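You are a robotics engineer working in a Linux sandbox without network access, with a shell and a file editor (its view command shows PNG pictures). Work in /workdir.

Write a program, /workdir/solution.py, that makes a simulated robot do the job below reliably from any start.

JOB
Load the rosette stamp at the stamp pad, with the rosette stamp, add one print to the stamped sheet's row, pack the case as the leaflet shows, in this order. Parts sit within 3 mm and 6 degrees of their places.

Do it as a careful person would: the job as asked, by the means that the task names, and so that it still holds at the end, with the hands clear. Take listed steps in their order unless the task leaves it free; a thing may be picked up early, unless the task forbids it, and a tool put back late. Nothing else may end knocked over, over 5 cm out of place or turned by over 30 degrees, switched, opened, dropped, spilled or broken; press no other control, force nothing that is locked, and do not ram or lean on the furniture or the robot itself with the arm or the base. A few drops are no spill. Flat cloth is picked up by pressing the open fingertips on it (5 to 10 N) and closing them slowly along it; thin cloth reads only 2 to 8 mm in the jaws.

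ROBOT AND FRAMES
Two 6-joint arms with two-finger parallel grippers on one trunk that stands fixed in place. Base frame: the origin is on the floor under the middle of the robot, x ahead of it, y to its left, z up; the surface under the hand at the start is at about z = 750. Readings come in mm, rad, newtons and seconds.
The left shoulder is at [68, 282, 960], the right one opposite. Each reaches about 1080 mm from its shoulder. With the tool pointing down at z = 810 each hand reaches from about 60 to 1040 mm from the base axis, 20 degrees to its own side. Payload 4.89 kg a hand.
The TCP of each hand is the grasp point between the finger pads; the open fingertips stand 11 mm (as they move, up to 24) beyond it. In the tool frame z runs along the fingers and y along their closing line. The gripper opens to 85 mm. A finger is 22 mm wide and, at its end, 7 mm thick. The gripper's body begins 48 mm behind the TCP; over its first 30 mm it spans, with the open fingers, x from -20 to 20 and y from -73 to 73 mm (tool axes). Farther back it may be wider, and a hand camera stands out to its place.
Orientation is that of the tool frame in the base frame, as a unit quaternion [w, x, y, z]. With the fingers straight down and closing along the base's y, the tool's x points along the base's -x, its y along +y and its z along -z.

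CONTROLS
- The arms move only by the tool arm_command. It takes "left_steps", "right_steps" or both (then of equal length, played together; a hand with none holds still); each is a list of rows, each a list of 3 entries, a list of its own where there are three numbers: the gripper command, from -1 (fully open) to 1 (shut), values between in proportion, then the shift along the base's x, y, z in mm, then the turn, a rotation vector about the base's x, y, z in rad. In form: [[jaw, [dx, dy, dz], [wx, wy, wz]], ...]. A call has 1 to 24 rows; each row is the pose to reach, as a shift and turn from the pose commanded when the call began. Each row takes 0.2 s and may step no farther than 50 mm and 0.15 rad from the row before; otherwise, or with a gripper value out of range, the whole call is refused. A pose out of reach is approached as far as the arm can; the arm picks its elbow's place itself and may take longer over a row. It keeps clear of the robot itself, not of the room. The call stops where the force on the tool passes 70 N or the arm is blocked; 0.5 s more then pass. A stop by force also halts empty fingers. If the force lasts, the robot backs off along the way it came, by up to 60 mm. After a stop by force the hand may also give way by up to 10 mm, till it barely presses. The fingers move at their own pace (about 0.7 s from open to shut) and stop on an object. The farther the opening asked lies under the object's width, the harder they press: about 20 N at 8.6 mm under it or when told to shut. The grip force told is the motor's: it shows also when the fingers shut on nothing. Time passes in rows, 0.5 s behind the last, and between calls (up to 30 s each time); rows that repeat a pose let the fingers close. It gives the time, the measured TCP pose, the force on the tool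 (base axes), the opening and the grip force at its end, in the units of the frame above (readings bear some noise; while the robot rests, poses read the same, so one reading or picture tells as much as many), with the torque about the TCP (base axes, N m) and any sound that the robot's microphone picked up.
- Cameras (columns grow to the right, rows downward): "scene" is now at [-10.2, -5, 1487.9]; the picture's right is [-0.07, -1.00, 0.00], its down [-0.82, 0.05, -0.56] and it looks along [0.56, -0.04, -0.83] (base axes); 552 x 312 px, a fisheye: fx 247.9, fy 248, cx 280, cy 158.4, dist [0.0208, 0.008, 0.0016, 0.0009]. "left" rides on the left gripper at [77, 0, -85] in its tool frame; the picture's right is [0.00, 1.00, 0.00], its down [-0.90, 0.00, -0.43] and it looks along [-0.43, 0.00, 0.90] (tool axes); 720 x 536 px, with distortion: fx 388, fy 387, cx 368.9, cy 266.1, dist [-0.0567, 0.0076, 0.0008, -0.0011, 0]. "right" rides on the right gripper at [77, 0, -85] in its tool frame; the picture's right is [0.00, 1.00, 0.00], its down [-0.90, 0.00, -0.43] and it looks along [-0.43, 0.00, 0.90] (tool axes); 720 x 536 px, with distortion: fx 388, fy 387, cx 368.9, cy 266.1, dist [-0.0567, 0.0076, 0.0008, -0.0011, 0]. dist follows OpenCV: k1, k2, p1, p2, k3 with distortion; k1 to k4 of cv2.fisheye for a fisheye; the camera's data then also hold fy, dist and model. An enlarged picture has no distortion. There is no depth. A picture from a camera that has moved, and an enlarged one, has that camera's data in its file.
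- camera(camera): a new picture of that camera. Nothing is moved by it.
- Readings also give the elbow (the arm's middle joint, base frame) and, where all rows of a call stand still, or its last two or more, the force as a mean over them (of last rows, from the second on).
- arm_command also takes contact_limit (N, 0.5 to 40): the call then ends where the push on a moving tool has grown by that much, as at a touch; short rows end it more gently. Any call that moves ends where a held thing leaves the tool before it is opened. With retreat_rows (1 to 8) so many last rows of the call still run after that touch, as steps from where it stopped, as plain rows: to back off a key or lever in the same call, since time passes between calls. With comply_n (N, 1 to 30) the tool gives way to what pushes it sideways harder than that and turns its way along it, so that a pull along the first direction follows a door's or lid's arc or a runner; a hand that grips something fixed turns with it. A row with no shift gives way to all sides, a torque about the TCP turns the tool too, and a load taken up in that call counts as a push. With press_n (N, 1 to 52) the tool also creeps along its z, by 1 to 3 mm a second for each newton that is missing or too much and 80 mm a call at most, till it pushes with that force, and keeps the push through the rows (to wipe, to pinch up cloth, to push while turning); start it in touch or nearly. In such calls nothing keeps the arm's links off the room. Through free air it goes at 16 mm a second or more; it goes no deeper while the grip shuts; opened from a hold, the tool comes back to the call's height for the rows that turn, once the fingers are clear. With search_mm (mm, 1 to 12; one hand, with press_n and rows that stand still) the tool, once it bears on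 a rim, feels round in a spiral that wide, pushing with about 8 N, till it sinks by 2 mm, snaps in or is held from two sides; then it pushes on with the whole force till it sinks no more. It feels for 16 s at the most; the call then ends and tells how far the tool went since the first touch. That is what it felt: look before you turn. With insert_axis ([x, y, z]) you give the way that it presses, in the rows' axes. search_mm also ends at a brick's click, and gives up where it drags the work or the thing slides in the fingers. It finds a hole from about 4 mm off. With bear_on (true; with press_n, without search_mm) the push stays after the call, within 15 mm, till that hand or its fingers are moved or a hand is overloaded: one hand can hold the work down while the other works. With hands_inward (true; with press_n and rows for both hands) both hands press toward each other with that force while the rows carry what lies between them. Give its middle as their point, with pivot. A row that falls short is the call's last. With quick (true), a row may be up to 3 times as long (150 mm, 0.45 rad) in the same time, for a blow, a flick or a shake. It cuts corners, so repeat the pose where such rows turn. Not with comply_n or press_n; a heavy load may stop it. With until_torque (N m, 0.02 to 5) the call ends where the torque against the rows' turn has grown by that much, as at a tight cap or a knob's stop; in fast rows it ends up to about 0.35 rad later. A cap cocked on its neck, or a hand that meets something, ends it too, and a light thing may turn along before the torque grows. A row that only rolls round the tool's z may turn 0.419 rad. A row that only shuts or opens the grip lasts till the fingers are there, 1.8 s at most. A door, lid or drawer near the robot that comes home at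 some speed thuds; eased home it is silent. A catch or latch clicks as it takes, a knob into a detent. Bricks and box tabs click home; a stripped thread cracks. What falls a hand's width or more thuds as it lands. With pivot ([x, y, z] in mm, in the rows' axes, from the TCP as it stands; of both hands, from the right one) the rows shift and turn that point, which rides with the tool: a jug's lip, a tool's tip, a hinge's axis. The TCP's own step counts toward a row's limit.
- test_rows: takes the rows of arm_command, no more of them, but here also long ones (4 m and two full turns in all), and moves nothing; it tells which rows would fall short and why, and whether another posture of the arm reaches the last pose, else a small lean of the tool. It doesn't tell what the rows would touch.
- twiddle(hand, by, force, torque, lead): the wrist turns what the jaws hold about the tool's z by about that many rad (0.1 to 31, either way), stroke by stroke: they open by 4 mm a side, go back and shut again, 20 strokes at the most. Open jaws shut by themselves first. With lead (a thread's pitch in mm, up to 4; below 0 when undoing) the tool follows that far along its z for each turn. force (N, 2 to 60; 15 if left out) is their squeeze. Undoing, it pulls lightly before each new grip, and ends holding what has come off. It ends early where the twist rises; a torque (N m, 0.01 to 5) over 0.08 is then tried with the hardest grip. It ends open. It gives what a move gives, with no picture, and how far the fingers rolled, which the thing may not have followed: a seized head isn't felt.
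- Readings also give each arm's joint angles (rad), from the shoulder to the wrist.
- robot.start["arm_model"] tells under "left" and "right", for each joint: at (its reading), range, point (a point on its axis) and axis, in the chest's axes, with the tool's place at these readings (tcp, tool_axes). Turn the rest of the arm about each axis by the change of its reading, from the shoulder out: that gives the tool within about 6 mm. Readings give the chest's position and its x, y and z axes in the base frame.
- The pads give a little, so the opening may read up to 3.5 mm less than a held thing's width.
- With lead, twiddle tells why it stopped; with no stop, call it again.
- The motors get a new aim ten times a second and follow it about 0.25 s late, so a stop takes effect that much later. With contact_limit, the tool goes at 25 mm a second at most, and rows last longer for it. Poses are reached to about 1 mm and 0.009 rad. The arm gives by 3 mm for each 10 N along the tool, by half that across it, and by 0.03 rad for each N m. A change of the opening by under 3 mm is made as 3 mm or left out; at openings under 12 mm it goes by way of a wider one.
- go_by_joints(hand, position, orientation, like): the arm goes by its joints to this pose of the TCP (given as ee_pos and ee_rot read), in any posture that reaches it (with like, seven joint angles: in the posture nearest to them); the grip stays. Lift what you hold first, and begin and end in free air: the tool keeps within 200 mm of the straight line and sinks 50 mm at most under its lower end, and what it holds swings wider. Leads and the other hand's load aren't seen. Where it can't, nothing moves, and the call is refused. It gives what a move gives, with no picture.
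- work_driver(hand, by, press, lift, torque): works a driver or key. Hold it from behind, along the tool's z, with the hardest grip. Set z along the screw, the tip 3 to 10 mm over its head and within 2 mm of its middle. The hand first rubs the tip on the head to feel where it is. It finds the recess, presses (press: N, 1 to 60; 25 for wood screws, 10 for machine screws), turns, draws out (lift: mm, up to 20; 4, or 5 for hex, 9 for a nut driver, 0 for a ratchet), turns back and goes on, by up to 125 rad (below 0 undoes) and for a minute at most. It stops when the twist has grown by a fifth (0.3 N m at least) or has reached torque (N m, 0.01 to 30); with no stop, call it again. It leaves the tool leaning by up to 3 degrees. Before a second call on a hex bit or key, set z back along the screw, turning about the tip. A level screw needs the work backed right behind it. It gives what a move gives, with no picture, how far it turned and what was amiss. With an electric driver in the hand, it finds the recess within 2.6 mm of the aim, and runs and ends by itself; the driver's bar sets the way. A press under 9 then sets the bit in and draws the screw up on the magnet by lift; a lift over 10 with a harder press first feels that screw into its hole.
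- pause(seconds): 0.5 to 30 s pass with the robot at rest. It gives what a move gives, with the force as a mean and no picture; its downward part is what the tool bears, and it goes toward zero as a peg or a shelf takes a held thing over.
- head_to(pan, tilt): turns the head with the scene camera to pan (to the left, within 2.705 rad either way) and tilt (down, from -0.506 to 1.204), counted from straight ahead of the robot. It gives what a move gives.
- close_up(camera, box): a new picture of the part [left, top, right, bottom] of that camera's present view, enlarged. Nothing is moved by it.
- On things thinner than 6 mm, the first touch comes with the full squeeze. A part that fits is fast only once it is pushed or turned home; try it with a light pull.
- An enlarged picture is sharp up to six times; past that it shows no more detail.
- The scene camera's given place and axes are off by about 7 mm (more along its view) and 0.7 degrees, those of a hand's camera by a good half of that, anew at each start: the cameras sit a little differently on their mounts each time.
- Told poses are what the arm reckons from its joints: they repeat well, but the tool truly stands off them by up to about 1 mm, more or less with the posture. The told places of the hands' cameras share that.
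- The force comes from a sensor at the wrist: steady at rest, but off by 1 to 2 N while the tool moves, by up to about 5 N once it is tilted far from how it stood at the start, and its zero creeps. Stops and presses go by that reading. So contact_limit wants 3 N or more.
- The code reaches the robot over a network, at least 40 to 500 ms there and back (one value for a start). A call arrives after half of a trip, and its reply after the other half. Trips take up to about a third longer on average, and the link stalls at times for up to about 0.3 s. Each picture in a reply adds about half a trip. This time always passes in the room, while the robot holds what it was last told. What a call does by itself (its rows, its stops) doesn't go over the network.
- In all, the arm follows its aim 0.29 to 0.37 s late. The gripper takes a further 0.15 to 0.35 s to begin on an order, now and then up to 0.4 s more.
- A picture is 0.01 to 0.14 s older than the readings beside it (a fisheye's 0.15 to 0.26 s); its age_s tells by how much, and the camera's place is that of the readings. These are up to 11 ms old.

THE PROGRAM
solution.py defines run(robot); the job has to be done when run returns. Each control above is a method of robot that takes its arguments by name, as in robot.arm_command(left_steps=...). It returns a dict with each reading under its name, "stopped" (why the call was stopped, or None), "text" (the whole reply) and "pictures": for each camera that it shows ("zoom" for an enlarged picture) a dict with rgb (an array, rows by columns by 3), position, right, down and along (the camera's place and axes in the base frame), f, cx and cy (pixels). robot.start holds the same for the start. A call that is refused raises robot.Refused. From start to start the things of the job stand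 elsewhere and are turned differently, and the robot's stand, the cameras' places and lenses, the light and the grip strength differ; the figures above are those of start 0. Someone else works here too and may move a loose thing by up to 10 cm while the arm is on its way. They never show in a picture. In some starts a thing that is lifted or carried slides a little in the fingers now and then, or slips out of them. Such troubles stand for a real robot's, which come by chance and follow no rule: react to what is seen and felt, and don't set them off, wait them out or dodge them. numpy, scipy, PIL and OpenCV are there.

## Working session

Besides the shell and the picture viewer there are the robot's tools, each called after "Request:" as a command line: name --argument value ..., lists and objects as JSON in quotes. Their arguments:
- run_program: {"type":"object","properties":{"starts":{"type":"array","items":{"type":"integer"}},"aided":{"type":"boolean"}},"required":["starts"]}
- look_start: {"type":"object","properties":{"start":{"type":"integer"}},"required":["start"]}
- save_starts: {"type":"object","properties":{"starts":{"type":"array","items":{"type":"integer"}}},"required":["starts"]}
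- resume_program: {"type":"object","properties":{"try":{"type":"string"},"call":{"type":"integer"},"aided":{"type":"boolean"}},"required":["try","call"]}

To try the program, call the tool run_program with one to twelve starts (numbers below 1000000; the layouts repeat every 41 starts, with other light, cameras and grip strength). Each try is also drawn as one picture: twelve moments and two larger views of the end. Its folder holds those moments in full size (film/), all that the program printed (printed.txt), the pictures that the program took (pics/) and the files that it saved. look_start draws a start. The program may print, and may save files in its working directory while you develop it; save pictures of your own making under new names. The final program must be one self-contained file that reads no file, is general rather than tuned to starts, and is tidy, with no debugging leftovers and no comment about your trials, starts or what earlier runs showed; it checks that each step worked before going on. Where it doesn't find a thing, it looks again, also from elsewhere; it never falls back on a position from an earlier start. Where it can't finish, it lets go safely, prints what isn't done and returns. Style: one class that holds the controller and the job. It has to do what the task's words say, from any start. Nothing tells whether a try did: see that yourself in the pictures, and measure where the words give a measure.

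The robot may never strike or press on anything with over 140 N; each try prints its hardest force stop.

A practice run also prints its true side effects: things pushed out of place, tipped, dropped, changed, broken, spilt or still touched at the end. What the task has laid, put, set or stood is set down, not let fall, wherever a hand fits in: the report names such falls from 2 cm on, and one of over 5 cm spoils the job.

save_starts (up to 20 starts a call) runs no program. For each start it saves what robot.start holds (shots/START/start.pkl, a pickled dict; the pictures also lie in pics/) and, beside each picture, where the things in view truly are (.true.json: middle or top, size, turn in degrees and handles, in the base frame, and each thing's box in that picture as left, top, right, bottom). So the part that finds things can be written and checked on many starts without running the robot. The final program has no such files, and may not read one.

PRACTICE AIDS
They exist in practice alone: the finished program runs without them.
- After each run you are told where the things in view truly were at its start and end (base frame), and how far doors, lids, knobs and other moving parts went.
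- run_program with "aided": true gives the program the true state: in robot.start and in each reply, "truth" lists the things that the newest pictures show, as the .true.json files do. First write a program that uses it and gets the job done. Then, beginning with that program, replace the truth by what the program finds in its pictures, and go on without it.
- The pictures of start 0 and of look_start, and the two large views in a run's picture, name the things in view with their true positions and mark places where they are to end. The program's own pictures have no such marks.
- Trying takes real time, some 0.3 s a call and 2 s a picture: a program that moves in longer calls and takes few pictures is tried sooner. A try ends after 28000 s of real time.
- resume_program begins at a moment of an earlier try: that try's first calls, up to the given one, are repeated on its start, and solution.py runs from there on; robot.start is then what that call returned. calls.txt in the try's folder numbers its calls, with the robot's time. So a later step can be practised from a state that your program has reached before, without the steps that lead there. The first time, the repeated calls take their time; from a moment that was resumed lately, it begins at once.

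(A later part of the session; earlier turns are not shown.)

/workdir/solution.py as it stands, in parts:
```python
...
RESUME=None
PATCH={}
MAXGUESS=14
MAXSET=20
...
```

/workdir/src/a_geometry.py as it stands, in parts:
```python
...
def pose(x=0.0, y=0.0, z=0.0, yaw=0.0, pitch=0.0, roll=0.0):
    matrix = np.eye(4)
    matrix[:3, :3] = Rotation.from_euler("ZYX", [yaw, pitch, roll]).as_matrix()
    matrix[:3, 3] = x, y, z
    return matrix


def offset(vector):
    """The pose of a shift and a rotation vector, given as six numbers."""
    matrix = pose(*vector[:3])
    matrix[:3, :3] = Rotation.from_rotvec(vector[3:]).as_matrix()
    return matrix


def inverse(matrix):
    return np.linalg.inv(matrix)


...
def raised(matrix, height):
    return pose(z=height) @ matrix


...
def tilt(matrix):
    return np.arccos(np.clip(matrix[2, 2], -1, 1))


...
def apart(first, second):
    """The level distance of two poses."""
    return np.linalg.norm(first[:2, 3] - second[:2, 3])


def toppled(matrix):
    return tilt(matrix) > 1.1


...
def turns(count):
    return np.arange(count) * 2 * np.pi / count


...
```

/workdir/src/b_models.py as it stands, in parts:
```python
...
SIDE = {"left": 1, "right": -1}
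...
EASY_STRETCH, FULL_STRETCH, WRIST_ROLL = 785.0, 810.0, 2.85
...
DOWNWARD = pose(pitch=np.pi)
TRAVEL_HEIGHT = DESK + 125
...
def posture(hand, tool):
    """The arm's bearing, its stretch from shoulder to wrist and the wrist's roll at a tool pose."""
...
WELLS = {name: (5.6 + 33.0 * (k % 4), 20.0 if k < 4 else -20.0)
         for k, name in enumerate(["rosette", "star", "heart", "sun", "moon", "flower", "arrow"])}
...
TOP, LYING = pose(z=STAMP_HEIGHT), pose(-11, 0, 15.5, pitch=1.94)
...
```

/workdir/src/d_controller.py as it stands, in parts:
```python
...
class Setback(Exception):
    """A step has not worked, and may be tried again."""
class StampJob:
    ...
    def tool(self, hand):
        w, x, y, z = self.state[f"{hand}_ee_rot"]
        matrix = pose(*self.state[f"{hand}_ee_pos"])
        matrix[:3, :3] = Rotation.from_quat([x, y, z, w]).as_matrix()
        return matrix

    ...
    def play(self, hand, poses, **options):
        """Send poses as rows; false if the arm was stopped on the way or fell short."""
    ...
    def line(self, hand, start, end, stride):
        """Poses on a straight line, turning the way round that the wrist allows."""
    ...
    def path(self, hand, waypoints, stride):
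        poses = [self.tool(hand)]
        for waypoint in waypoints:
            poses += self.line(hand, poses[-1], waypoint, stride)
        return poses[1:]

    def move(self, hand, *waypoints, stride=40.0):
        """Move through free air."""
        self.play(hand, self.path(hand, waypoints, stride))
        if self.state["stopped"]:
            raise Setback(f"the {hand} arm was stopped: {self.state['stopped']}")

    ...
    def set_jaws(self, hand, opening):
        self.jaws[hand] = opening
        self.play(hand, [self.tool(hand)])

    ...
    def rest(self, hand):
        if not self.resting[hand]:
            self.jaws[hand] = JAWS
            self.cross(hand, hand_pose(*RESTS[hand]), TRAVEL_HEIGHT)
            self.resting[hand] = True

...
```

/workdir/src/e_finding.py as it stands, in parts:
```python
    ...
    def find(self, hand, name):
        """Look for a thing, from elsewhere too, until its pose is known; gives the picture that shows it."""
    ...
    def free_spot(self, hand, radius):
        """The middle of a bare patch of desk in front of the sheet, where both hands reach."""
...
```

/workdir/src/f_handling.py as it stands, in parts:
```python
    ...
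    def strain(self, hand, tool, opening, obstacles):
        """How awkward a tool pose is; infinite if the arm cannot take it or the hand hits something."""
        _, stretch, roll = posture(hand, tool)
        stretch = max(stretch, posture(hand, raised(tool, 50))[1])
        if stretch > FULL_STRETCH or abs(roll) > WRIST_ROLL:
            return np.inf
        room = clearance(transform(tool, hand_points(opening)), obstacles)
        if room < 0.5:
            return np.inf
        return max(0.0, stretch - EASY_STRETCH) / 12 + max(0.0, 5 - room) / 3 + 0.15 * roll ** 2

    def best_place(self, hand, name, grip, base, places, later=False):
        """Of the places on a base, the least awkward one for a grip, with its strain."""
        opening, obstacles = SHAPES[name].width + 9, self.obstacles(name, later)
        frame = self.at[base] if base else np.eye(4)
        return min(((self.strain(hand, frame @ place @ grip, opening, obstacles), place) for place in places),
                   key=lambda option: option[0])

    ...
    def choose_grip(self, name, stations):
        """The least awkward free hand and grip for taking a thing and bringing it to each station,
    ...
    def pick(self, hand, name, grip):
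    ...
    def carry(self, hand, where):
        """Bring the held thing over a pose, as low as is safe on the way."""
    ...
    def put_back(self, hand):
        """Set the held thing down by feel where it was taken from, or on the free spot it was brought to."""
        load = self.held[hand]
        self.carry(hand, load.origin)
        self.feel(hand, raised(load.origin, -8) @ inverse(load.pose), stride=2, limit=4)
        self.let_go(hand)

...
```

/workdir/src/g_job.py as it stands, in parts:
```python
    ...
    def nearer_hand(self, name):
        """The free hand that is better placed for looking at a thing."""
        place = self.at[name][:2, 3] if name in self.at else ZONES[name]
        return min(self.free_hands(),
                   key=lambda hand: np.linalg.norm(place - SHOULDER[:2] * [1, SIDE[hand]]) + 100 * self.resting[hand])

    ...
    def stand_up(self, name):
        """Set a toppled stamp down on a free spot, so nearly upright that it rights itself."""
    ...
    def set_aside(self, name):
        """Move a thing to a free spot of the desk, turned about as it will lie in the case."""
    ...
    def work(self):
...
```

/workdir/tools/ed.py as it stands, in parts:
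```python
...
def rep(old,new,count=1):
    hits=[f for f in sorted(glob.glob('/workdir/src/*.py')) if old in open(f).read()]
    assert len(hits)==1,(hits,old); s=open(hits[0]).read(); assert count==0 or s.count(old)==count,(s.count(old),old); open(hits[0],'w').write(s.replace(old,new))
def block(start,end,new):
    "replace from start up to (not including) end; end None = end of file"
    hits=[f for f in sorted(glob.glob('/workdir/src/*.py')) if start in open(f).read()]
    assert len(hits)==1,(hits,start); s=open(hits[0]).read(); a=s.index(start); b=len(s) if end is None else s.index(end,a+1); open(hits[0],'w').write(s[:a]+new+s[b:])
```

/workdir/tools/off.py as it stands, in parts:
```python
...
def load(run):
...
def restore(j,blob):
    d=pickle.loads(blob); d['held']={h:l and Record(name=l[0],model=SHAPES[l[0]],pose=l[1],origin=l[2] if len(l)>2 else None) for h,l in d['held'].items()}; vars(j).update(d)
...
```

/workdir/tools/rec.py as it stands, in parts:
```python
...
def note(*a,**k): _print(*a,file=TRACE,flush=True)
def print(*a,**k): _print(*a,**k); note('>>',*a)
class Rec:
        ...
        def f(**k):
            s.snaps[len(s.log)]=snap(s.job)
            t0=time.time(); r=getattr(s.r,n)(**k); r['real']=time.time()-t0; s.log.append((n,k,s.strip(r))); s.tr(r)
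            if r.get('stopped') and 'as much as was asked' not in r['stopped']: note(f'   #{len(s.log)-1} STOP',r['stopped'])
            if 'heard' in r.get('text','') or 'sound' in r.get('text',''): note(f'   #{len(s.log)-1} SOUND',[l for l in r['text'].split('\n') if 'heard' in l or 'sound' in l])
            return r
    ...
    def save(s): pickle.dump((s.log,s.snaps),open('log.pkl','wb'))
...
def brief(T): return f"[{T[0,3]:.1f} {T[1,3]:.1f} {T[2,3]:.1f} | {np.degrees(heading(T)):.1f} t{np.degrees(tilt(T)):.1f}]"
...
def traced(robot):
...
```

```bash
cd /workdir; cat src/g_job.py; cat tools/all.py tools/rec.py tools/dev.py tools/build.sh
```

```text
    # ------------------------------------------------------------ the job

    def nearer_hand(self, name):
        """The free hand that is better placed for looking at a thing."""
        place = self.at[name][:2, 3] if name in self.at else ZONES[name]
        return min(self.free_hands(),
                   key=lambda hand: np.linalg.norm(place - SHOULDER[:2] * [1, SIDE[hand]]) + 100 * self.resting[hand])

    def holder(self, name):
        return next((hand for hand, load in self.held.items() if load and load.name == name), None)

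    def take(self, name, stations, relay=True):
        """Have a thing in a grip that suits the stations, by way of a free spot if need be; gives the hand."""
        if not self.holder(name):
            self.find(self.nearer_hand(name), name)
            if toppled(self.at[name]):
                self.stand_up(name)
            choice = self.choose_grip(name, stations)
            if relay and (not choice or self.distrust(choice[0], self.at[name] @ choice[1]) > 3):
                self.set_aside(name)
                return self.take(name, stations, relay=False)
            if not choice:
                raise Setback(f"there is no way to take the {name}")
            self.pick(choice[0], name, choice[1])
        return self.holder(name)

    def stand_up(self, name):
        """Set a toppled stamp down on a free spot, so nearly upright that it rights itself."""
        spot = self.free_spot(self.nearer_hand(name), 60)
        for slant in (0.4, 0.55, 0.7):
            places = [spot @ pose(z=6, yaw=turn, pitch=slant) for turn in turns(12)]
            choice = self.choose_grip(name, [(None, places)])
            if choice:
                hand, grip = choice
                self.pick(hand, name, grip)
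                self.held[hand].origin = self.best_place(hand, name, grip, None, places)[1]
                self.put_back(hand)
                return self.find(hand, name)
        raise Setback(f"there is no way to stand the {name} up")

    def set_aside(self, name):
        """Move a thing to a free spot of the desk, turned about as it will lie in the case."""
        spot = self.free_spot(self.holder(name) or self.nearer_hand(name), max(SHAPES[name].radius, 35) + 25)
        places = [spot @ pose(yaw=heading(self.at["case"]) + turn) for turn in (0, -0.6, 0.6, -1.2, 1.2)]
        hand = self.take(name, [(None, places)], relay=False)
        if name == "lid" and "pad" not in self.at:
            self.note("pad", self.held[hand].origin @ inverse(LID_ON_PAD))
        self.put(hand, None, places)

    def plan_print(self):
        """Find the sheet and its row of prints, and work out where the next one belongs."""
        view = self.find("left", "sheet")
        if abs(wrap(heading(self.at["sheet"]) + np.pi / 2)) > np.pi / 2:
            self.note("sheet", self.at["sheet"] @ pose(yaw=np.pi))
        starts = [self.at["sheet"] @ pose(x, y) for x, y in product(range(-30, 130, 30), (175, 195, 215))]
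        self.note("leaflet", self.best_fit(view, "leaflet", starts, 4 * STANDING, [20])[0])
        for x, y in product((-50, 50), (120, -120, 0)):
            self.face("left", transform(self.at["sheet"], [x, y, 0]), 220)
            if not self.confirm("left", "sheet"):
                raise Setback("the sheet has been moved")
            row = np.array(self.prints("left", pose(x, y)))
            if len(row) > 1:
                axis, place = np.argmax(np.ptp(row, axis=0)), row.mean(axis=0)
                pitch = np.ptp(row[:, axis]) / (len(row) - 1)
                place[axis] -= np.sign(place[axis]) * pitch * (len(row) + 1) / 2
                self.print_place = pose(*place)
                return
        raise Setback("the sheet shows no row of prints")

    def paper(self, height=0.0):
        """The places on the sheet for the stamp that is to print."""
        return "sheet", [self.print_place @ pose(z=height, yaw=turn) for turn in turns(12)]

    def load_stamp(self):
        hand = self.take("rosette", [self.paper()])
        self.press(hand, self.hover(hand, "pad", [pose(0, -1, FELT, turn) for turn in turns(12)]))

    def press_print(self):
        """Stand the stamp on the sheet and press on its top. Unlike a held stamp it then lies quite flat,
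        and does not push the paper aside."""
        hand = self.take("rosette", [self.paper()])
        footing = np.clip(self.held[hand].origin[2, 3] - self.at["sheet"][2, 3], 0, 1.5)
        self.put(hand, *self.paper(footing + PAPER_GAP))
        if not (self.confirm(hand, "sheet") and self.confirm(hand, "rosette")):
            self.find(hand, "sheet")
            self.find(hand, "rosette")
        stamp = self.at["rosette"]
        if apart(stamp, self.at["sheet"] @ self.print_place) > 1.8 or tilt(stamp) > 0.05:
            raise Setback("the stamp does not stand in the row")
        tops = [levelled(stamp, DESK) @ pose(yaw=turn) @ pinch(0, 11 * np.cos(lean), STAMP_HEIGHT, 0, lean)
                for lean in (0.25, 0.4, 0.55) for turn in turns(24)]
        top = min(tops, key=lambda tool: self.strain(hand, tool, 0, self.obstacles("rosette")) - 4 * tilt(tool))
        self.jaws[hand] = 0.0
        self.move(hand, raised(self.tool(hand), 10), raised(top, 45))
        self.pressed = True
        self.press(hand, top)

    def print_shows(self):
        """Lift the stamp off the sheet and look for the new print."""
        hand = self.take("rosette", [])
        self.face(hand, (self.at["sheet"] @ self.print_place)[:3, 3], 200)
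        if not self.confirm(hand, "sheet"):
            self.find(hand, "sheet")
            raise Setback("the sheet has been moved")
        return any(apart(pose(*middle), self.print_place) < 8 for middle in self.prints(hand, self.print_place))

    def make_print(self):
        """Load the rosette stamp and print with it; a press is repeated only if it has left no print."""
        if not (self.pressed and self.persist(self.print_shows)):
            self.persist(self.load_stamp)
            self.press_print()
            if not self.persist(self.print_shows):
                raise Setback("the stamp has left no print")

    def station(self, name):
        """The places in the case at which a part is right; the lid goes between the pad and the bay's walls."""
        place = PLACES[name]
        if name == "lid":
            place = inverse(self.at["case"]) @ self.at["pad"] @ LID_ON_PAD
            place = pose(BAY + 0.6 * (place[0, 3] - BAY), place[1, 3], PLACES["lid"][2, 3], heading(place))
        return "case", [place @ pose(yaw=turn) for turn in turns(FOLDS[name])]

    def in_place(self, name):
        error = inverse(self.at["case"] @ self.station(name)[1][0]) @ self.at[name]
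        room_for_lid = name != "pad" or np.abs(error[:2, 3]).max() < 1.5
        return (room_for_lid and np.linalg.norm(error[:2, 3]) < 2.2 and abs(error[2, 3]) < 3.0
                and tilt(error) < 0.05 and abs(wrap(heading(error), 2 * np.pi / FOLDS[name])) < 0.06)

    def pack(self, name):
        hand = self.take(name, [self.station(name)])
        self.put(hand, *self.station(name))
        self.still_there(self.find(hand, name), "case")
        if not self.in_place(name):
            raise Setback(f"the {name} does not sit right")
        self.packed.add(name)

    def check_contents(self):
        """See that all parts are still in their places, and pack again any that is not."""
        self.find("right", "case")
        for name in [name for name in PLACES if name not in ("pad", "hood")]:
            if not (name in self.packed and self.confirm("right", name) and self.in_place(name)):
                self.packed.discard(name)
                self.find(self.nearer_hand(name), name)
                if self.in_place(name):
                    self.packed.add(name)
                else:
                    self.persist(self.pack, name)

    def persist(self, step, *arguments):
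        """Try a step again after a setback; each step carries on from how things then are."""
        for tries_left in reversed(range(TRIES)):
            try:
                return step(*arguments)
            except Setback as setback:
                if not tries_left:
                    raise
                print(f"Trying again: {setback}.")

    def steps(self):
        def packing(*names):
            return [(f"pack the {name}", self.pack, name) for name in names]

        return [("find the case", self.calibrate, "right"),
                ("find the hood", self.find, "right", "hood"),
                ("calibrate the left camera", self.calibrate, "left"),
                ("find the row of prints", self.plan_print),
                ("find the rosette", self.find, "left", "rosette"),
                ("find the star", self.find, "left", "star"),
                ("take the lid off the pad", self.set_aside, "lid"),
                ("bring the pad within reach of both hands", self.set_aside, "pad"),
                ("load the rosette stamp and add the print", self.make_print),
                ("free both hands for packing", self.set_aside, "rosette"),
                *packing("pad", "lid", "rosette", "star"),
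                ("find the stamps in the tray", self.note_stamps, "right", list(COLOURS)[2:]),
                *packing("heart", "sun", "moon", "flower", "arrow"),
                ("check the case's contents", self.check_contents),
                *packing("hood")]

    def withdraw(self):
        """Set down whatever is held and take both hands clear."""
        for hand in sorted(SIDE, key=self.resting.get):
            with suppress(Setback, self.robot.Refused):
                if self.held[hand]:
                    self.persist(self.put_back, hand)
                self.persist(self.rest, hand)

    def work(self):
        steps = self.steps()
        try:
            for _, *step in steps[self.steps_done:]:
                self.persist(*step)
                self.steps_done += 1
            print("The print is made and the case is packed.")
        except (Setback, self.robot.Refused) as trouble:
            print(f"Stopped: {trouble}.")
            print("Not done: " + "; ".join(title for title, *_ in steps[self.steps_done:]) + ".")
        self.withdraw()


def run(robot):
    StampJob(robot).work()
class Abort(Exception): pass
def run(robot):
    if RESUME:
        robot.start['pictures']={h:robot.camera(camera=h)['pictures'][h] for h in SIDE}
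    R,j=traced(robot); t0=time.time()
    if RESUME:
        restore(j,RESUME); vars(j).update(PATCH)
    n=[0]; f=j.search
    def search(h,name):
        for k,x in enumerate(f(h,name)):
            if k>=MAXGUESS: raise Abort('search')
            yield x
    j.search=search; init=Setback.__init__
    def count(s,*a):
        init(s,*a); n[0]+=1; note(f'#{len(R.log)-1} SETBACK',*a)
        if n[0]>MAXSET: raise Abort('setbacks')
    Setback.__init__=count
    try: j.work()
    except Exception: traceback.print_exc(limit=-3,file=__import__('sys').stdout)
    finally: R.save(); print('real',round(time.time()-t0),'cpu',round(time.process_time()),'pictures',sum(x[0] in('camera','close_up') for x in R.log),round(sum(x[2].get('real',0) for x in R.log if x[0] in('camera','close_up'))))


# ======== practice only ========
import pickle, time, traceback
np.set_printoptions(precision=2,suppress=True,linewidth=200)
TRACE=open('trace.txt','w'); _print=print
def note(*a,**k): _print(*a,file=TRACE,flush=True)
def print(*a,**k): _print(*a,**k); note('>>',*a)
class Rec:
    def __init__(s,robot):
        s.r=robot; s.start=robot.start; s.Refused=robot.Refused; s.log=[('start',{},s.strip(robot.start))]; s.T={}; s.tr(robot.start); s.snaps={}; s.job=None
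    def strip(s,r):
        r=dict(r); r['pictures']={k:{a:(b if a!='rgb' else cv2.imencode('.png',b,[cv2.IMWRITE_PNG_COMPRESSION,1])[1]) for a,b in p.items()} for k,p in r.get('pictures',{}).items()}; return r
    def tr(s,r):
        for t in r.get('truth') or []: s.T[t['name']]=t
    def __getattr__(s,n):
        def f(**k):
            s.snaps[len(s.log)]=snap(s.job)
            t0=time.time(); r=getattr(s.r,n)(**k); r['real']=time.time()-t0; s.log.append((n,k,s.strip(r))); s.tr(r)
            if r.get('stopped') and 'as much as was asked' not in r['stopped']: note(f'   #{len(s.log)-1} STOP',r['stopped'])
            if 'heard' in r.get('text','') or 'sound' in r.get('text',''): note(f'   #{len(s.log)-1} SOUND',[l for l in r['text'].split('\n') if 'heard' in l or 'sound' in l])
            return r
        return f
    def save(s): pickle.dump((s.log,s.snaps),open('log.pkl','wb'))
    def true(s,n):
        t=s.T.get({'case':'stamp case','pad':'stamp pad','lid':'stamp pad lid','hood':'clear hood'}.get(n,n+' stamp'))
        return '' if t is None else f"true {t['centre'][:2]} {t['foot_top_z'][0]} {t['yaw']} t{t['tilt']}"
def snap(j):
    d={k:v for k,v in vars(j).items() if k not in('robot','state','lens','held') and not callable(v)}
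    d['held']={h:l and (l.name,l.pose.copy(),l.origin) for h,l in j.held.items()}
    return pickle.dumps(d)
def restore(j,blob):
    d=pickle.loads(blob); d['held']={h:l and Record(name=l[0],model=SHAPES[l[0]],pose=l[1],origin=l[2] if len(l)>2 else None) for h,l in d['held'].items()}; vars(j).update(d)
def brief(T): return f"[{T[0,3]:.1f} {T[1,3]:.1f} {T[2,3]:.1f} | {np.degrees(heading(T)):.1f} t{np.degrees(tilt(T)):.1f}]"
def fmt(x):
    if isinstance(x,np.ndarray) and x.shape==(4,4): return brief(x)
    if isinstance(x,(float,np.floating)): return f'{x:.2f}'
    if isinstance(x,(tuple,list)): return '('+' '.join(fmt(y) for y in x)+')'
    return str(x)
def traced(robot):
    R=Rec(robot); j=StampJob(R); R.job=j
    def say(*a): note(f"#{len(R.log)-1} t{j.state['time']:.0f}",*a,flush=True)
    def hook(n,after):
        f=getattr(j,n)
        def g(*a,**k):
            r=f(*a,**k); after(r,*a,**k); return r
        setattr(j,n,g)
    last={}
    def onfit(r,v,n,*a):
        if last.get((n,'v')) is not v or r[1]>last[n][1]: last[n]=r
        last[n,'v']=v
    hook('fit',onfit)
    hook('calibrate',lambda r,h:say('calib',h,j.optics[h][:3],j.optics[h][3:]*1000,brief(j.at['case'])))
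    for m in('examine','examine_stamp'): hook(m,lambda r,h,n,g,t:say('exam',n,bool(r),brief(j.at[n]) if r else 'guess '+brief(g),fmt(last.get(n,[0,0])[1]),R.true(n)))
    hook('still_there',lambda r,v,n:say(' still',n,r,brief(j.at[n]),fmt(last.get(n,[0,0])[1]),R.true(n)))
    hook('choose_grip',lambda r,n,s:say('grip',n,r and (r[0],np.degrees(Rotation.from_matrix((r[1]@DOWNWARD)[:3,:3]).as_euler('ZYX')).round().tolist(),r[1][:3,3].round().tolist())))
    hook('prints',lambda r,h,p:say('prints',fmt(r)))
    hook('free_spot',lambda r,*a:say('spot',fmt(r)))
    f0=j.inspect_hold
    def ih(h):
        l=j.held[h]; p=l.pose.copy(); f0(h); d=l.pose@inverse(p); say(' hold',l.name,(l.pose[:3,3]-p[:3,3]),np.degrees(Rotation.from_matrix(d[:3,:3]).as_rotvec()),fmt(last.get(l.name,[0,0])[1]),j.opening(h),R.true(l.name))
    j.inspect_hold=ih
    def onhover(r,h,*a): last['seat']=r
    hook('hover',onhover)
    def onfeel(r,h,*w,**k):
        if j.held[h]: say(' feel',r,j.tool(h)[:3,3]-last['seat'][:3,3],np.array(j.state[h+'_ft_force']))
    hook('feel',onfeel)
    def onplace(r,n):
        f=FOLDS[n]; e=inverse(j.at['case']@j.station(n)[1][0])@j.at[n]; say('PLACED',n,r,e[:3,3],fmt(np.degrees(wrap(heading(e),2*np.pi/f))),fmt(np.degrees(tilt(e))))
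    hook('in_place',onplace)
    hook('press',lambda r,h,*a:say('pressed',[round(x[2][h+'_ft_force'][2],1) for x in R.log[-7:] if x[0]=='arm_command']))
    return R,j
# dev.py [run call [patch]] : build the traced program, optionally resuming with the snapshot after that call
import sys,glob,pickle,os,py_compile
a=sys.argv[1:]; blob=None; patch='{}'
if a:
    log,X=pickle.load(open(f'/workdir/runs/{a[0]}/log.pkl','rb')); blob=X[int(a[1])+1]; patch=a[2] if len(a)>2 else '{}'
s=''.join(open(f).read() for f in sorted(glob.glob('/workdir/src/*.py'))+['/workdir/tools/rec.py'])
s+=f"RESUME={blob!r}\nPATCH={patch}\nMAXGUESS={os.environ.get('G',3)}\nMAXSET={os.environ.get('S',3)}\n"+open('/workdir/tools/'+os.environ.get('TAIL','all.py')).read()
open('/workdir/solution.py','w').write(s); py_compile.compile('/workdir/solution.py',doraise=True)
#!/bin/bash
cd /workdir
if [ -n "$1" ]; then cat src/*.py tools/rec.py tools/$1 > solution.py; else cat src/*.py > solution.py; fi
python3 -m py_compile solution.py && wc -l solution.py
```

```bash
cd /workdir; cat /tmp/t4.py; cat tools/off.py; grep -h "slipped" runs/02[0-6]*/trace.txt | grep SETBACK | awk '{print $4}' | sort | uniq -c; grep -c "slipped" runs/02[0-6]*/trace.txt | grep -v ":0"
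```

```text
import sys; sys.path.insert(0,'/workdir/tools')
from off import *
import time
j,log,V,X=load('026_start121'); restore(j,X[73]); j.at.pop('pad')
for x,y in((800,230),(930,260),(600,50),(700,-100)):
  for yaw in turns(6):
    j.at['star']=pose(x,y,750,yaw)@LYING; spot=pose(600,150,750); t=time.time(); out=None
    for slant in(0.4,0.55,0.7):
        places=[spot@pose(z=6,yaw=u,pitch=slant) for u in turns(12)]; c=j.choose_grip('star',[(None,places)])
        if c:
            s,p=j.best_place(c[0],'star',c[1],None,places); e=lambda T:np.degrees(Rotation.from_matrix((T@DOWNWARD)[:3,:3]).as_euler('ZYX')).round()
            out=(slant,c[0],e(j.at['star']@c[1]),e(p@c[1]),round(s,2)); break
    print(x,y,round(np.degrees(yaw)),out,round(time.time()-t,1))
print(transform(LYING,SHAPES['star'].corners).min(0),transform(LYING,SHAPES['star'].corners).max(0))
# offline helpers: load the built program's namespace and the views of a log
import sys,pickle,glob,types,numpy as np,cv2,os
src=''.join(open(f).read() for f in sorted(glob.glob('/workdir/src/*.py')))
exec(src,globals())
np.set_printoptions(precision=2,suppress=True,linewidth=200)
def brief(T): return f"[{T[0,3]:.2f} {T[1,3]:.2f} {T[2,3]:.2f} | {np.degrees(heading(T)):.1f} t{np.degrees(tilt(T)):.1f}]"
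FULL={'case':'stamp case','pad':'stamp pad','lid':'stamp pad lid','hood':'clear hood','sheet':'stamped sheet'}
def true(reply,n):
    for t in reply.get('truth') or []:
        if t['name']==FULL.get(n,n+' stamp'): return pose(t['centre'][0],t['centre'][1],t['foot_top_z'][0],np.radians(t['yaw']))
def dec(r):
    r=dict(r); r['pictures']={k:{**p,'rgb':cv2.imdecode(p['rgb'],1)} for k,p in r.get('pictures',{}).items()}; return r
def load(run):
    log,extra=pickle.load(open(f'/workdir/runs/{run}/log.pkl','rb'))
    j=StampJob(types.SimpleNamespace(start=dec(log[0][2])))
    if isinstance(extra,dict) and "left" in extra: j.optics={h:np.r_[T[:3,3],Rotation.from_matrix(T[:3,:3]).as_rotvec(),0] for h,T in extra.items()}
    V={}
    for k,(n,a,r) in enumerate(log):
        j.state.update(r)
        if n in('camera','close_up') and a['camera'] in SIDE:
            def mk(r=r,a=a,st=dict(j.state),n=n,k=k):
                if k in extra: restore(j,extra[k])
                j.state=dict(st); v=j.as_view(a['camera'],dec(r)['pictures']['zoom' if n=='close_up' else a['camera']]); v.hand=a['camera']; v.reply=r; return v
            V[k]=mk
    return j,log,V,extra
def show(v,gain=None):
    g=gain or 255/np.percentile(v.rgb,99.5)
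    return np.ascontiguousarray((255*np.clip(v.rgb*g/255,0,1)**0.8).astype(np.uint8))
def dots(im,px,c=(0,255,0),r=1):
    for p in px: cv2.circle(im,(int(p[0]*16),int(p[1]*16)),int(r*16),c,-1,cv2.LINE_AA,4)
def overlay(v,name,T,screens=(),im=None,c=(0,255,0)):
    im=show(v) if im is None else im
    p,_,_=model_edges(v,SHAPES[name],T,screens); dots(im,project(v,transform(T,p)),c); return im
def sheet(ims,cols,w,out):
    ims=[cv2.resize(i,(w,int(i.shape[0]*w/i.shape[1])),interpolation=cv2.INTER_AREA) for i in ims]
    h=max(i.shape[0] for i in ims); M=np.zeros((h*-(-len(ims)//cols),w*cols,3),np.uint8)
    for k,i in enumerate(ims): M[(k//cols)*h:(k//cols)*h+i.shape[0],(k%cols)*w:(k%cols+1)*w]=i
    cv2.imwrite(out,M[...,::-1])
from scipy.spatial import cKDTree
from scipy.optimize import least_squares
def dimfit(views,make,p0,sig,T0,free=(1,1,1,0,0,1),scopes=(2,1.2,0.8,0.6),screens=(),perview=0.25):
    """joint fit of dims, one pose, and a small camera shift per view"""
    names=list(p0); n=len(names); fr=np.array(free,float)*[3,3,3,.03,.03,.03]
    x=np.zeros(n+6+3*len(views)); S=np.r_[[sig.get(k,1.0) for k in names],fr,np.full(3*len(views),perview)]
    def un(x):
        y=x*S; m=make(**{k:p0[k]+y[i] for i,k in enumerate(names)}); T=T0@offset(y[n:n+6])
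        return m,[pose(*y[n+6+3*i:n+9+3*i])@T for i in range(len(views))],T
    for sc in scopes:
        m,Ts,_=un(x); E=[seen_edges(v,m,T,screens,sc) for v,T in zip(views,Ts)]
        def res(x):
            m,Ts,_=un(x); m.spacing*=0.7; out=[]
            for v,T,e in zip(views,Ts,E):
                p,d,_=model_edges(v,m,T,()); px=project(v,transform(T,p)); t=project(v,transform(T,p+0.1*d))-px; t/=np.linalg.norm(t,axis=1,keepdims=True); nn=np.c_[t[:,1],-t[:,0]]
                _,i=cKDTree(np.c_[px,nn*3*e.scale]).query(np.c_[e.found,e.inward*3*e.scale])
                out.append(np.sum((px[i]-e.found)*nn[i],1)/e.scale*e.weight)
            return np.concatenate(out)
        for it in range(3):
            r=res(x); J=np.array([(res(x+0.05*(np.arange(len(x))==k))-r)/0.05 if S[k] else 0*r for k in range(len(x))]).T
            J=np.clip(J,-8*S,8*S) if False else J
            w=1/(1+(r/(sc/3))**2)**2/0.5**2
            x=x-np.linalg.solve(J.T@(J*w[:,None])+np.eye(len(x)),J.T@(w*r)+x)
    m,Ts,T=un(x); y=x*S
    print({k:round(p0[k]+y[i],2) for i,k in enumerate(names)},brief(T),'med',np.median(np.abs(res(x))).round(3)); print(y[n+6:].reshape(-1,3).T)
    return m,Ts
def ov(v,m,T):
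    im=show(v); p,_,_=model_edges(v,m,T,()); dots(im,project(v,transform(T,p)),(255,0,0)); return im
def restore(j,blob):
    d=pickle.loads(blob); d['held']={h:l and Record(name=l[0],model=SHAPES[l[0]],pose=l[1],origin=l[2] if len(l)>2 else None) for h,l in d['held'].items()}; vars(j).update(d)
def fmt(x):
    if isinstance(x,np.ndarray) and x.shape==(4,4): return brief(x)
    if isinstance(x,(float,np.floating)): return f'{x:.2f}'
    if isinstance(x,(tuple,list)): return '('+' '.join(fmt(y) for y in x)+')'
    return str(x)
      1 hood
      8 lid
      7 pad
      5 rosette
      1 star
runs/020_start21/trace.txt:4
runs/020_start31/trace.txt:2
runs/020_start37/trace.txt:4
runs/021_start2/trace.txt:2
runs/021_start37/trace.txt:2
runs/023_start18/trace.txt:6
runs/023_start35/trace.txt:2
runs/024_start100/trace.txt:2
runs/024_start106/trace.txt:4
runs/024_start107/trace.txt:2
runs/024_start108/trace.txt:4
runs/024_start109/trace.txt:2
runs/024_start110/trace.txt:2
runs/026_start113/trace.txt:2
runs/026_start115/trace.txt:2
runs/026_start121/trace.txt:2
```

```bash
cd /workdir; for f in runs/02[0-6]*/trace.txt; do grep -A3 "SETBACK.*slipped" $f | grep -v "^>>" | grep -v "^--" | cut -c1-150 | sed "s|^|$(basename $(dirname $f)) |"; done | grep -v " grip " | head -90
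```

```text
020_start21 #111 SETBACK the rosette slipped out of the fingers
020_start21 #113 t229 exam rosette True [953.6 72.6 750.6 | 24.8 t0.0] 0.99 true [954.0, 73.0] 750.0 -155.0 t0
020_start21 #182 SETBACK the lid slipped out of the fingers
020_start21 #184 t399 exam lid True [621.4 -126.4 761.9 | 76.0 t2.9] 0.94 true [627.0, -128.0] 760.0 -104.0 t3
020_start31 #145 SETBACK the rosette slipped out of the fingers
020_start31 #148 t313 exam rosette False guess [500.2 -183.8 750.0 | 68.9 t0.0] 1.00 true [534.0, -119.0] 750.0 -102.0 t0
020_start31 #152 t319 exam rosette False guess [759.7 -281.3 750.0 | 0.0 t0.0] 1.00 true [534.0, -119.0] 750.0 -102.0 t0
020_start37 #51 SETBACK the lid slipped out of the fingers
020_start37 #53 t120 spot [437.7 140.3 750.0 | 0.0 t0.0]
020_start37 #55 t123 exam lid False guess [593.3 251.2 750.0 | -128.9 t0.0] 0.13 true [648.0, 286.0] 750.0 -100.0 t12
020_start37 #102 SETBACK the rosette slipped out of the fingers
020_start37 #104 t237 exam rosette False guess [553.0 215.5 750.0 | 128.2 t0.0] 0.97 true [477.0, 244.0] 762.0 131.0 t0
020_start37 #108 t244 exam rosette False guess [625.0 308.5 750.0 | 0.0 t0.0] 0.98 true [477.0, 244.0] 762.0 131.0 t0
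021_start2 #113 SETBACK the rosette slipped out of the fingers
021_start2 #115 t218 exam pad True [495.3 252.1 750.3 | -17.0 t0.0] 0.87 true [495.0, 252.0] 750.0 -17.0 t0
021_start37 #63 SETBACK the pad slipped out of the fingers
021_start37 #66 t152 spot [445.9 252.2 750.0 | 0.0 t0.0]
021_start37 #68 t156 exam pad True [757.1 378.8 750.5 | -72.9 t0.0] 0.88 true [757.0, 378.0] 750.0 -73.0 t0
023_start18 #49 SETBACK the lid slipped out of the fingers
023_start18 #51 t101 spot [537.0 38.2 750.0 | 0.0 t0.0]
023_start18 #53 t104 exam lid False guess [625.0 118.8 750.0 | -45.7 t0.0] 0.06 true [680.0, 161.0] 750.0 -64.0 t0
023_start18 #62 SETBACK the lid slipped out of the fingers
023_start18 #64 t126 spot [537.0 38.2 750.0 | 0.0 t0.0]
023_start18 #66 t129 exam lid True [680.1 156.6 750.2 | -63.8 t0.0] 0.99 true [681.0, 157.0] 750.0 -64.0 t0
023_start18 #166 SETBACK the lid slipped out of the fingers
023_start18 #168 t326 exam lid False guess [558.6 -66.6 750.0 | -54.8 t0.0] 0.08 true [551.0, -18.0] 750.0 -35.0 t0
023_start18 #172 t333 exam lid True [550.0 -19.2 750.3 | -34.5 t0.0] 1.00 true [551.0, -18.0] 750.0 -35.0 t0
023_start35 #126 SETBACK the pad slipped out of the fingers
023_start35 #129 t269 exam pad False guess [494.7 -147.9 750.0 | -69.1 t0.0] 0.49 true [489.0, -133.0] 756.0 -66.0 t5
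023_start35 #133 t276 exam pad True [488.1 -132.0 760.4 | -65.7 t5.6] 0.98 true [489.0, -133.0] 756.0 -66.0 t5
024_start100 #336 SETBACK the hood slipped out of the fingers
024_start100 #338 t677 exam hood True [711.8 -253.8 750.6 | 92.9 t0.0] 0.84 true [712.0, -254.0] 750.0 -87.0 t0
024_start106 #49 SETBACK the lid slipped out of the fingers
024_start106 #51 t104 spot [587.5 41.3 750.0 | 0.0 t0.0]
024_start106 #53 t108 exam lid False guess [783.8 222.5 750.0 | -46.8 t0.0] 0.34 true [846.0, 278.0] 748.0 -48.0 t15
024_start106 #253 SETBACK the star slipped out of the fingers
024_start106 #255 t510 exam star False guess [734.8 -31.9 750.0 | -54.4 t0.0] 1.00 true [758.0, 35.0] 750.0 -33.0 t0
024_start106 #259 t516 exam star False guess [926.8 -159.4 750.0 | 0.0 t0.0] 0.97 true [758.0, 35.0] 750.0 -33.0 t0
024_start107 #142 SETBACK the lid slipped out of the fingers
024_start107 #144 t282 exam lid True [537.7 42.0 751.4 | -17.9 t0.0] 1.00 true [538.0, 42.0] 750.0 -18.0 t0
024_start108 #127 SETBACK the pad slipped out of the fingers
024_start108 #130 t258 exam pad False guess [657.1 -176.0 750.0 | -91.0 t0.0] 0.40 true [603.0, -143.0] 750.0 -91.0 t15
024_start108 #134 t265 exam pad False guess [660.1 -179.0 750.0 | -90.0 t0.0] 0.41 true [603.0, -143.0] 750.0 -91.0 t15
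024_start108 #170 SETBACK the pad slipped out of the fingers
024_start108 #172 t347 exam pad True [660.3 -179.6 756.4 | -93.8 t0.0] 0.96 true [661.0, -180.0] 756.0 -94.0 t0
024_start109 #64 SETBACK the pad slipped out of the fingers
024_start109 #67 t153 spot [548.9 105.1 750.0 | 0.0 t0.0]
024_start109 #69 t156 exam pad True [479.0 -111.5 750.9 | -68.3 t1.3] 0.81 true [479.0, -112.0] 750.0 -68.0 t0
024_start110 #49 SETBACK the lid slipped out of the fingers
024_start110 #51 t101 spot [537.1 142.2 750.0 | 0.0 t0.0]
024_start110 #53 t104 exam lid False guess [700.9 296.8 750.0 | -123.2 t0.0] 0.11 true [768.0, 358.0] 750.0 -107.0 t8
026_start113 #77 SETBACK the rosette slipped out of the fingers
026_start113 #79 t167 exam rosette True [450.5 52.9 762.9 | 83.8 t0.0] 1.00 true [451.0, 53.0] 762.0 -96.0 t0
026_start115 #126 SETBACK the pad slipped out of the fingers
026_start115 #128 t286 exam pad True [574.9 197.8 750.3 | -168.2 t0.0] 1.00 true [575.0, 197.0] 750.0 -169.0 t0
026_start121 #64 SETBACK the pad slipped out of the fingers
026_start121 #66 t141 spot [602.3 153.2 750.0 | 0.0 t0.0]
026_start121 #68 t145 exam pad False guess [751.0 240.6 750.0 | -28.3 t0.0] 0.05 true [797.0, 260.0] 750.0 -29.0 t8
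```

```bash
cd /workdir/tools; cat > /tmp/e.py <<'EOF'
from ed import *
block('    def stand_up(self, name):','    def set_aside(self, name):','''    def stand_up(self, name):
        """Set a toppled stamp down on a free spot, so nearly upright that it rights itself. Where no grip
        allows that, it is first laid down there, within easier reach."""
        spot = self.free_spot(self.nearer_hand(name), 60)
        for stance in (pose(z=6, pitch=0.55), pose(z=6, pitch=0.7), LYING):
            places = [spot @ pose(yaw=turn) @ stance for turn in turns(12)]
            choice = self.choose_grip(name, [(None, places)])
            if choice:
                hand, grip = choice
                self.pick(hand, name, grip)
                self.held[hand].origin = self.best_place(hand, name, grip, None, places)[1]
                self.put_back(hand)
                self.find(hand, name)
                break
        if toppled(self.at[name]):
            raise Setback(f"the {name} lies on its side")

''')
EOF
PYTHONPATH=. python3 /tmp/e.py; cat ed.py; grep -n "def stand_up" -A22 ../src/g_job.py
cat > /tmp/t4.py <<'EOF'
import sys; sys.path.insert(0,'/workdir/tools')
from off import *
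import time
j,log,V,X=load('026_start121'); restore(j,X[73]); j.at.pop('pad'); j.at.pop('lid')
for x,y in((800,230),(930,260),(600,150),(500,50)):
  for yaw in turns(8):
    j.at['star']=pose(x,y,750,yaw)@LYING; spot=pose(600,150,750); t=time.time(); out=None
    for k,st in enumerate((pose(z=6, pitch=0.55), pose(z=6, pitch=0.7), LYING)):
        places=[spot@pose(yaw=u)@st for u in turns(12)]; c=j.choose_grip('star',[(None,places)])
        if c:
            s,p=j.best_place(c[0],'star',c[1],None,places); e=lambda T:np.degrees(Rotation.from_matrix((T@DOWNWARD)[:3,:3]).as_euler('ZYX')).round()
            out=(k,c[0],e(j.at['star']@c[1]),e(p@c[1]),round(s,2)); break
    print(x,y,round(np.degrees(yaw)),out,round(time.time()-t,1))
EOF
python3 /tmp/t4.py
```

```text
import glob
def rep(old,new,count=1):
    hits=[f for f in sorted(glob.glob('/workdir/src/*.py')) if old in open(f).read()]
    assert len(hits)==1,(hits,old); s=open(hits[0]).read(); assert count==0 or s.count(old)==count,(s.count(old),old); open(hits[0],'w').write(s.replace(old,new))
def block(start,end,new):
    "replace from start up to (not including) end; end None = end of file"
    hits=[f for f in sorted(glob.glob('/workdir/src/*.py')) if start in open(f).read()]
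    assert len(hits)==1,(hits,start); s=open(hits[0]).read(); a=s.index(start); b=len(s) if end is None else s.index(end,a+1); open(hits[0],'w').write(s[:a]+new+s[b:])
28:    def stand_up(self, name):
29-        """Set a toppled stamp down on a free spot, so nearly upright that it rights itself. Where no grip
30-        allows that, it is first laid down there, within easier reach."""
31-        spot = self.free_spot(self.nearer_hand(name), 60)
32-        for stance in (pose(z=6, pitch=0.55), pose(z=6, pitch=0.7), LYING):
33-            places = [spot @ pose(yaw=turn) @ stance for turn in turns(12)]
34-            choice = self.choose_grip(name, [(None, places)])
35-            if choice:
36-                hand, grip = choice
37-                self.pick(hand, name, grip)
38-                self.held[hand].origin = self.best_place(hand, name, grip, None, places)[1]
39-                self.put_back(hand)
40-                self.find(hand, name)
41-                break
42-        if toppled(self.at[name]):
43-            raise Setback(f"the {name} lies on its side")
44-
45-    def set_aside(self, name):
46-        """Move a thing to a free spot of the desk, turned about as it will lie in the case."""
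47-        spot = self.free_spot(self.holder(name) or self.nearer_hand(name), max(SHAPES[name].radius, 35) + 25)
48-        places = [spot @ pose(yaw=heading(self.at["case"]) + turn) for turn in (0, -0.6, 0.6, -1.2, 1.2)]
49-        hand = self.take(name, [(None, places)], relay=False)
50-        if name == "lid" and "pad" not in self.at:
800 230 0 (2, 'left', array([ 0., 14.,  0.]), array([ 0., 14.,  0.]), np.float64(0.92)) 0.2
800 230 45 (0, 'left', array([45., 29.,  0.]), array([  0., -51.,   0.]), np.float64(0.01)) 0.1
800 230 90 (0, 'left', array([90., 29.,  0.]), array([  0., -51.,   0.]), np.float64(0.01)) 0.1
800 230 135 (0, 'left', array([-45., -29.,   0.]), array([-0., 51., -0.]), np.float64(0.0)) 0.1
800 230 180 (0, 'left', array([ -0., -29.,   0.]), array([-0., 51., -0.]), np.float64(0.0)) 0.1
800 230 225 (0, 'left', array([ 45., -29.,  -0.]), array([-0., 51., -0.]), np.float64(0.0)) 0.1
800 230 270 (0, 'left', array([-90.,  29.,   0.]), array([  0., -51.,   0.]), np.float64(0.01)) 0.1
800 230 315 (0, 'left', array([-45.,  29.,   0.]), array([  0., -51.,   0.]), np.float64(0.01)) 0.1
930 260 0 (2, 'left', array([ 0., -0.,  0.]), array([ 0., -0.,  0.]), np.float64(0.92)) 0.1
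930 260 45 (0, 'left', array([-135.,    0.,    0.]), array([30., 80., -0.]), np.float64(0.0)) 0.1
930 260 90 (0, 'left', array([90., 29.,  0.]), array([  0., -51.,   0.]), np.float64(0.01)) 0.1
930 260 135 (0, 'left', array([-45., -29.,   0.]), array([-0., 51., -0.]), np.float64(0.0)) 0.1
930 260 180 (0, 'left', array([ -0., -29.,   0.]), array([-0., 51., -0.]), np.float64(0.0)) 0.1
930 260 225 (0, 'left', array([ 45., -29.,  -0.]), array([-0., 51., -0.]), np.float64(0.0)) 0.1
930 260 270 (0, 'left', array([90., -0.,  0.]), array([30., 80., -0.]), np.float64(0.0)) 0.1
930 260 315 (0, 'left', array([135.,  -0.,  -0.]), array([30., 80., -0.]), np.float64(0.0)) 0.1
600 150 0 (0, 'left', array([ 0., 29.,  0.]), array([  0., -51.,   0.]), np.float64(0.01)) 0.0
600 150 45 (0, 'left', array([45., 29.,  0.]), array([  0., -51.,   0.]), np.float64(0.01)) 0.1
600 150 90 (0, 'left', array([-90., -29.,   0.]), array([-0., 51., -0.]), np.float64(0.0)) 0.2
600 150 135 (0, 'left', array([-45., -29.,   0.]), array([-0., 51., -0.]), np.float64(0.0)) 0.1
600 150 180 (0, 'left', array([ -0., -29.,   0.]), array([-0., 51., -0.]), np.float64(0.0)) 0.2
600 150 225 (0, 'left', array([ 45., -29.,  -0.]), array([-0., 51., -0.]), np.float64(0.0)) 0.2
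600 150 270 (0, 'left', array([-90.,  29.,   0.]), array([  0., -51.,   0.]), np.float64(0.01)) 0.1
600 150 315 (0, 'left', array([-45.,  29.,   0.]), array([  0., -51.,   0.]), np.float64(0.01)) 0.1
500 50 0 (0, 'left', array([ 0., 29.,  0.]), array([  0., -51.,   0.]), np.float64(0.01)) 0.1
500 50 45 (0, 'left', array([45., 29.,  0.]), array([  0., -51.,   0.]), np.float64(0.01)) 0.1
500 50 90 (0, 'left', array([-90., -29.,   0.]), array([-0., 51., -0.]), np.float64(0.0)) 0.1
500 50 135 (0, 'left', array([-45., -29.,   0.]), array([-0., 51., -0.]), np.float64(0.0)) 0.1
500 50 180 (0, 'left', array([ -0., -29.,   0.]), array([-0., 51., -0.]), np.float64(0.0)) 0.2
500 50 225 (0, 'left', array([ 45., -29.,  -0.]), array([-0., 51., -0.]), np.float64(0.0)) 0.2
500 50 270 (0, 'left', array([-90.,  29.,   0.]), array([  0., -51.,   0.]), np.float64(0.01)) 0.1
500 50 315 (0, 'left', array([-45.,  29.,   0.]), array([  0., -51.,   0.]), np.float64(0.01)) 0.1
```

```bash
cd /workdir/tools; cat > /tmp/e.py <<'EOF'
from ed import *
rep('''        if stretch > FULL_STRETCH or abs(roll) > WRIST_ROLL:''','''        if stretch > FULL_STRETCH or abs(roll) > WRIST_ROLL or tilt(tool @ DOWNWARD) > 1.0:''')
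EOF
PYTHONPATH=. python3 /tmp/e.py; python3 /tmp/t4.py | awk '{print $1,$2,$3,$4}' | tr '\n' ';'
cat > drop.py <<'EOF'
class Abort(Exception): pass
def run(robot):
    if RESUME:
        robot.start['pictures']={h:robot.camera(camera=h)['pictures'][h] for h in SIDE}
    R,j=traced(robot); t0=time.time()
    if RESUME:
        restore(j,RESUME); vars(j).update(PATCH)
    n=[0]; f=j.search
    def search(h,name):
        for k,x in enumerate(f(h,name)):
            if k>=MAXGUESS: raise Abort('search')
            yield x
    j.search=search; init=Setback.__init__
    def count(s,*a):
        init(s,*a); n[0]+=1; note(f'#{len(R.log)-1} SETBACK',*a)
        if n[0]>MAXSET: raise Abort('setbacks')
    Setback.__init__=count
    rng=np.random.default_rng(int(robot.start['pictures']['left']['rgb'].sum())%100000)
    travel=j.travel; carry=j.carry; on=[False]; drops=[0]
    def c(h,w):
        on[0]=not toppled(j.held[h].origin) and tilt(w)<0.3
        try: carry(h,w)
        finally: on[0]=False
    def t(h,target,height=TRAVEL_HEIGHT):
        l=j.held[h]
        if on[0] and drops[0]<5 and apart(j.tool(h),target)>30 and rng.random()<{'pad':.35,'lid':.35,'hood':.5}.get(l.name,.17):
            drops[0]+=1; on[0]=False
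            j.rest("left" if h=="right" else "right"); j.resting[h]=False
            up,over=(raised(e,max(0.0,height-e[2,3])) for e in (j.tool(h),target))
            way=j.line(h,up,over,10.0); at=way[min(len(way)-1,int(rng.random()*1.1*len(way)))]
            j.move(h,up,up,at,stride=30.0); lay=l.name in WELLS and rng.random()<0.4
            if lay:
                b=(j.tool(h)@l.pose); c0=[b@offset([0,0,0,*(b[:3,:3].T@j.tool(h)[:3,1]*s)])@inverse(b)@j.tool(h) for s in(1.05,-1.05)]
                c0=min(c0,key=lambda T:posture(h,T)[1]+300*tilt(T@DOWNWARD))
                j.move(h,raised(c0,4),stride=10.0)
            note(f'#{len(R.log)-1} DROP',l.name,'laid' if lay else '',brief(j.tool(h)@l.pose))
            j.jaws[h]=l.model.width+(18 if lay else 7); j.play(h,[j.tool(h)]*4)
            if lay: j.move(h,raised(j.tool(h),40))
            j.set_jaws(h,0.0)
        travel(h,target,height)
    j.carry=c; j.travel=t
    try: j.work()
    except Exception: traceback.print_exc(limit=-3,file=__import__('sys').stdout)
    finally: R.save(); print('real',round(time.time()-t0),'cpu',round(time.process_time()))
EOF
cd ..; S=20 G=14 python3 tools/dev.py 026_start121 65; sed -n 1,200p runs/026_start121/calls.txt | sed -n 62,68p | cut -c1-150
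```

```text
800 230 0 (2,;800 230 45 (0,;800 230 90 (0,;800 230 135 (0,;800 230 180 (0,;800 230 225 (0,;800 230 270 (0,;800 230 315 (0,;930 260 0 (2,;930 260 45 (2,;930 260 90 (0,;930 260 135 (0,;930 260 180 (0,;930 260 225 (0,;930 260 270 (1,;930 260 315 (2,;600 150 0 (0,;600 150 45 (0,;600 150 90 (0,;600 150 135 (0,;600 150 180 (0,;600 150 225 (0,;600 150 270 (0,;600 150 315 (0,;500 50 0 (0,;500 50 45 (0,;500 50 90 (0,;500 50 135 (0,;500 50 180 (0,;500 50 225 (0,;500 50 270 (0,;500 50 315 (0,;62 133.0 s arm_command
63 135.3 s arm_command
64 137.6 s arm_command
65 140.8 s arm_command
66 140.9 s camera
67 144.8 s arm_command
68 144.9 s close_up
```

Request:
resume_program --try "026_start121" --call 65 --aided true

```text
start 121: the program ran to its end; ended at 688 s after 287 calls; force stops 0; side effects: none; picture: runs/027_start121/film.png
truly, at the start (base frame, mm): rosette stamp middle [876.0, 221.0, 763.0], turned -106.0 degrees; stamp pad middle [879.0, 315.0, 757.0], turned -30.0 degrees; stamped sheet middle [822.0, 10.0, 750.0], its own corners [[674.0, 115.0, 750.0], [673.0, -95.0, 750.0], [970.0, -96.0, 750.0], [971.0, 114.0, 750.0]], 100% lying open; stamp case middle [616.0, -260.0, 756.0], turned -94.0 degrees; stamp pad lid middle [878.0, 314.0, 758.0], turned -30.0 degrees; star stamp middle [787.0, 240.0, 763.0], turned -77.0 degrees; heart stamp middle [930.0, -152.0, 767.0], turned -62.0 degrees; sun stamp middle [927.0, -198.0, 767.0], turned -98.0 degrees; flower stamp middle [888.0, -153.0, 767.0], turned -62.0 degrees; clear hood middle [792.0, -252.0, 778.0], turned -91.0 degrees; rocker blotter middle [680.0, -665.0, 778.0], turned -84.0 degrees
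truly, at the end (base frame, mm): rosette stamp middle [634.0, -268.0, 769.0], turned 85.0 degrees; stamp pad middle [620.0, -193.0, 763.0], turned -94.0 degrees; stamped sheet middle [822.0, 10.0, 750.0], its own corners [[674.0, 115.0, 750.0], [673.0, -95.0, 750.0], [970.0, -96.0, 750.0], [971.0, 114.0, 750.0]], 100% lying open; stamp case middle [616.0, -260.0, 756.0], turned -94.0 degrees; stamp pad lid middle [619.0, -193.0, 764.0], turned -94.0 degrees; star stamp middle [633.0, -301.0, 769.0], turned -167.0 degrees; heart stamp middle [630.0, -333.0, 769.0], turned -95.0 degrees; sun stamp middle [628.0, -366.0, 769.0], turned -155.0 degrees; moon stamp middle [595.0, -265.0, 769.0], turned -94.0 degrees; flower stamp middle [592.0, -298.0, 769.0], turned -167.0 degrees; arrow stamp middle [590.0, -331.0, 769.0], turned -94.0 degrees; clear hood middle [616.0, -260.0, 784.0], turned -94.0 degrees; rocker blotter middle [680.0, -665.0, 778.0], turned -84.0 degrees
truly, parts that move: red ink pad lid turns from 0 (shut) to 125 (open) degrees: -0 at the start, -0 to -0 on the way, -0 at the end; phrase stamp wheel turns from 0 (shut) to 270 (open) degrees: 0 at the start, 0 to 0 on the way, 0 at the end; pre-inked stamp top slides from 0 (shut) to 8 (open) mm: -0 at the start, -0 to -0 on the way, -0 at the end
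Trying again: the fingers did not get down to the pad.
Trying again: the pad slipped out of the fingers.
The print is made and the case is packed.
real 684 cpu 62 pictures 93 88
```

```bash
cd /workdir; S=30 G=14 TAIL=drop.py python3 tools/dev.py
```

```text
(no output)
```

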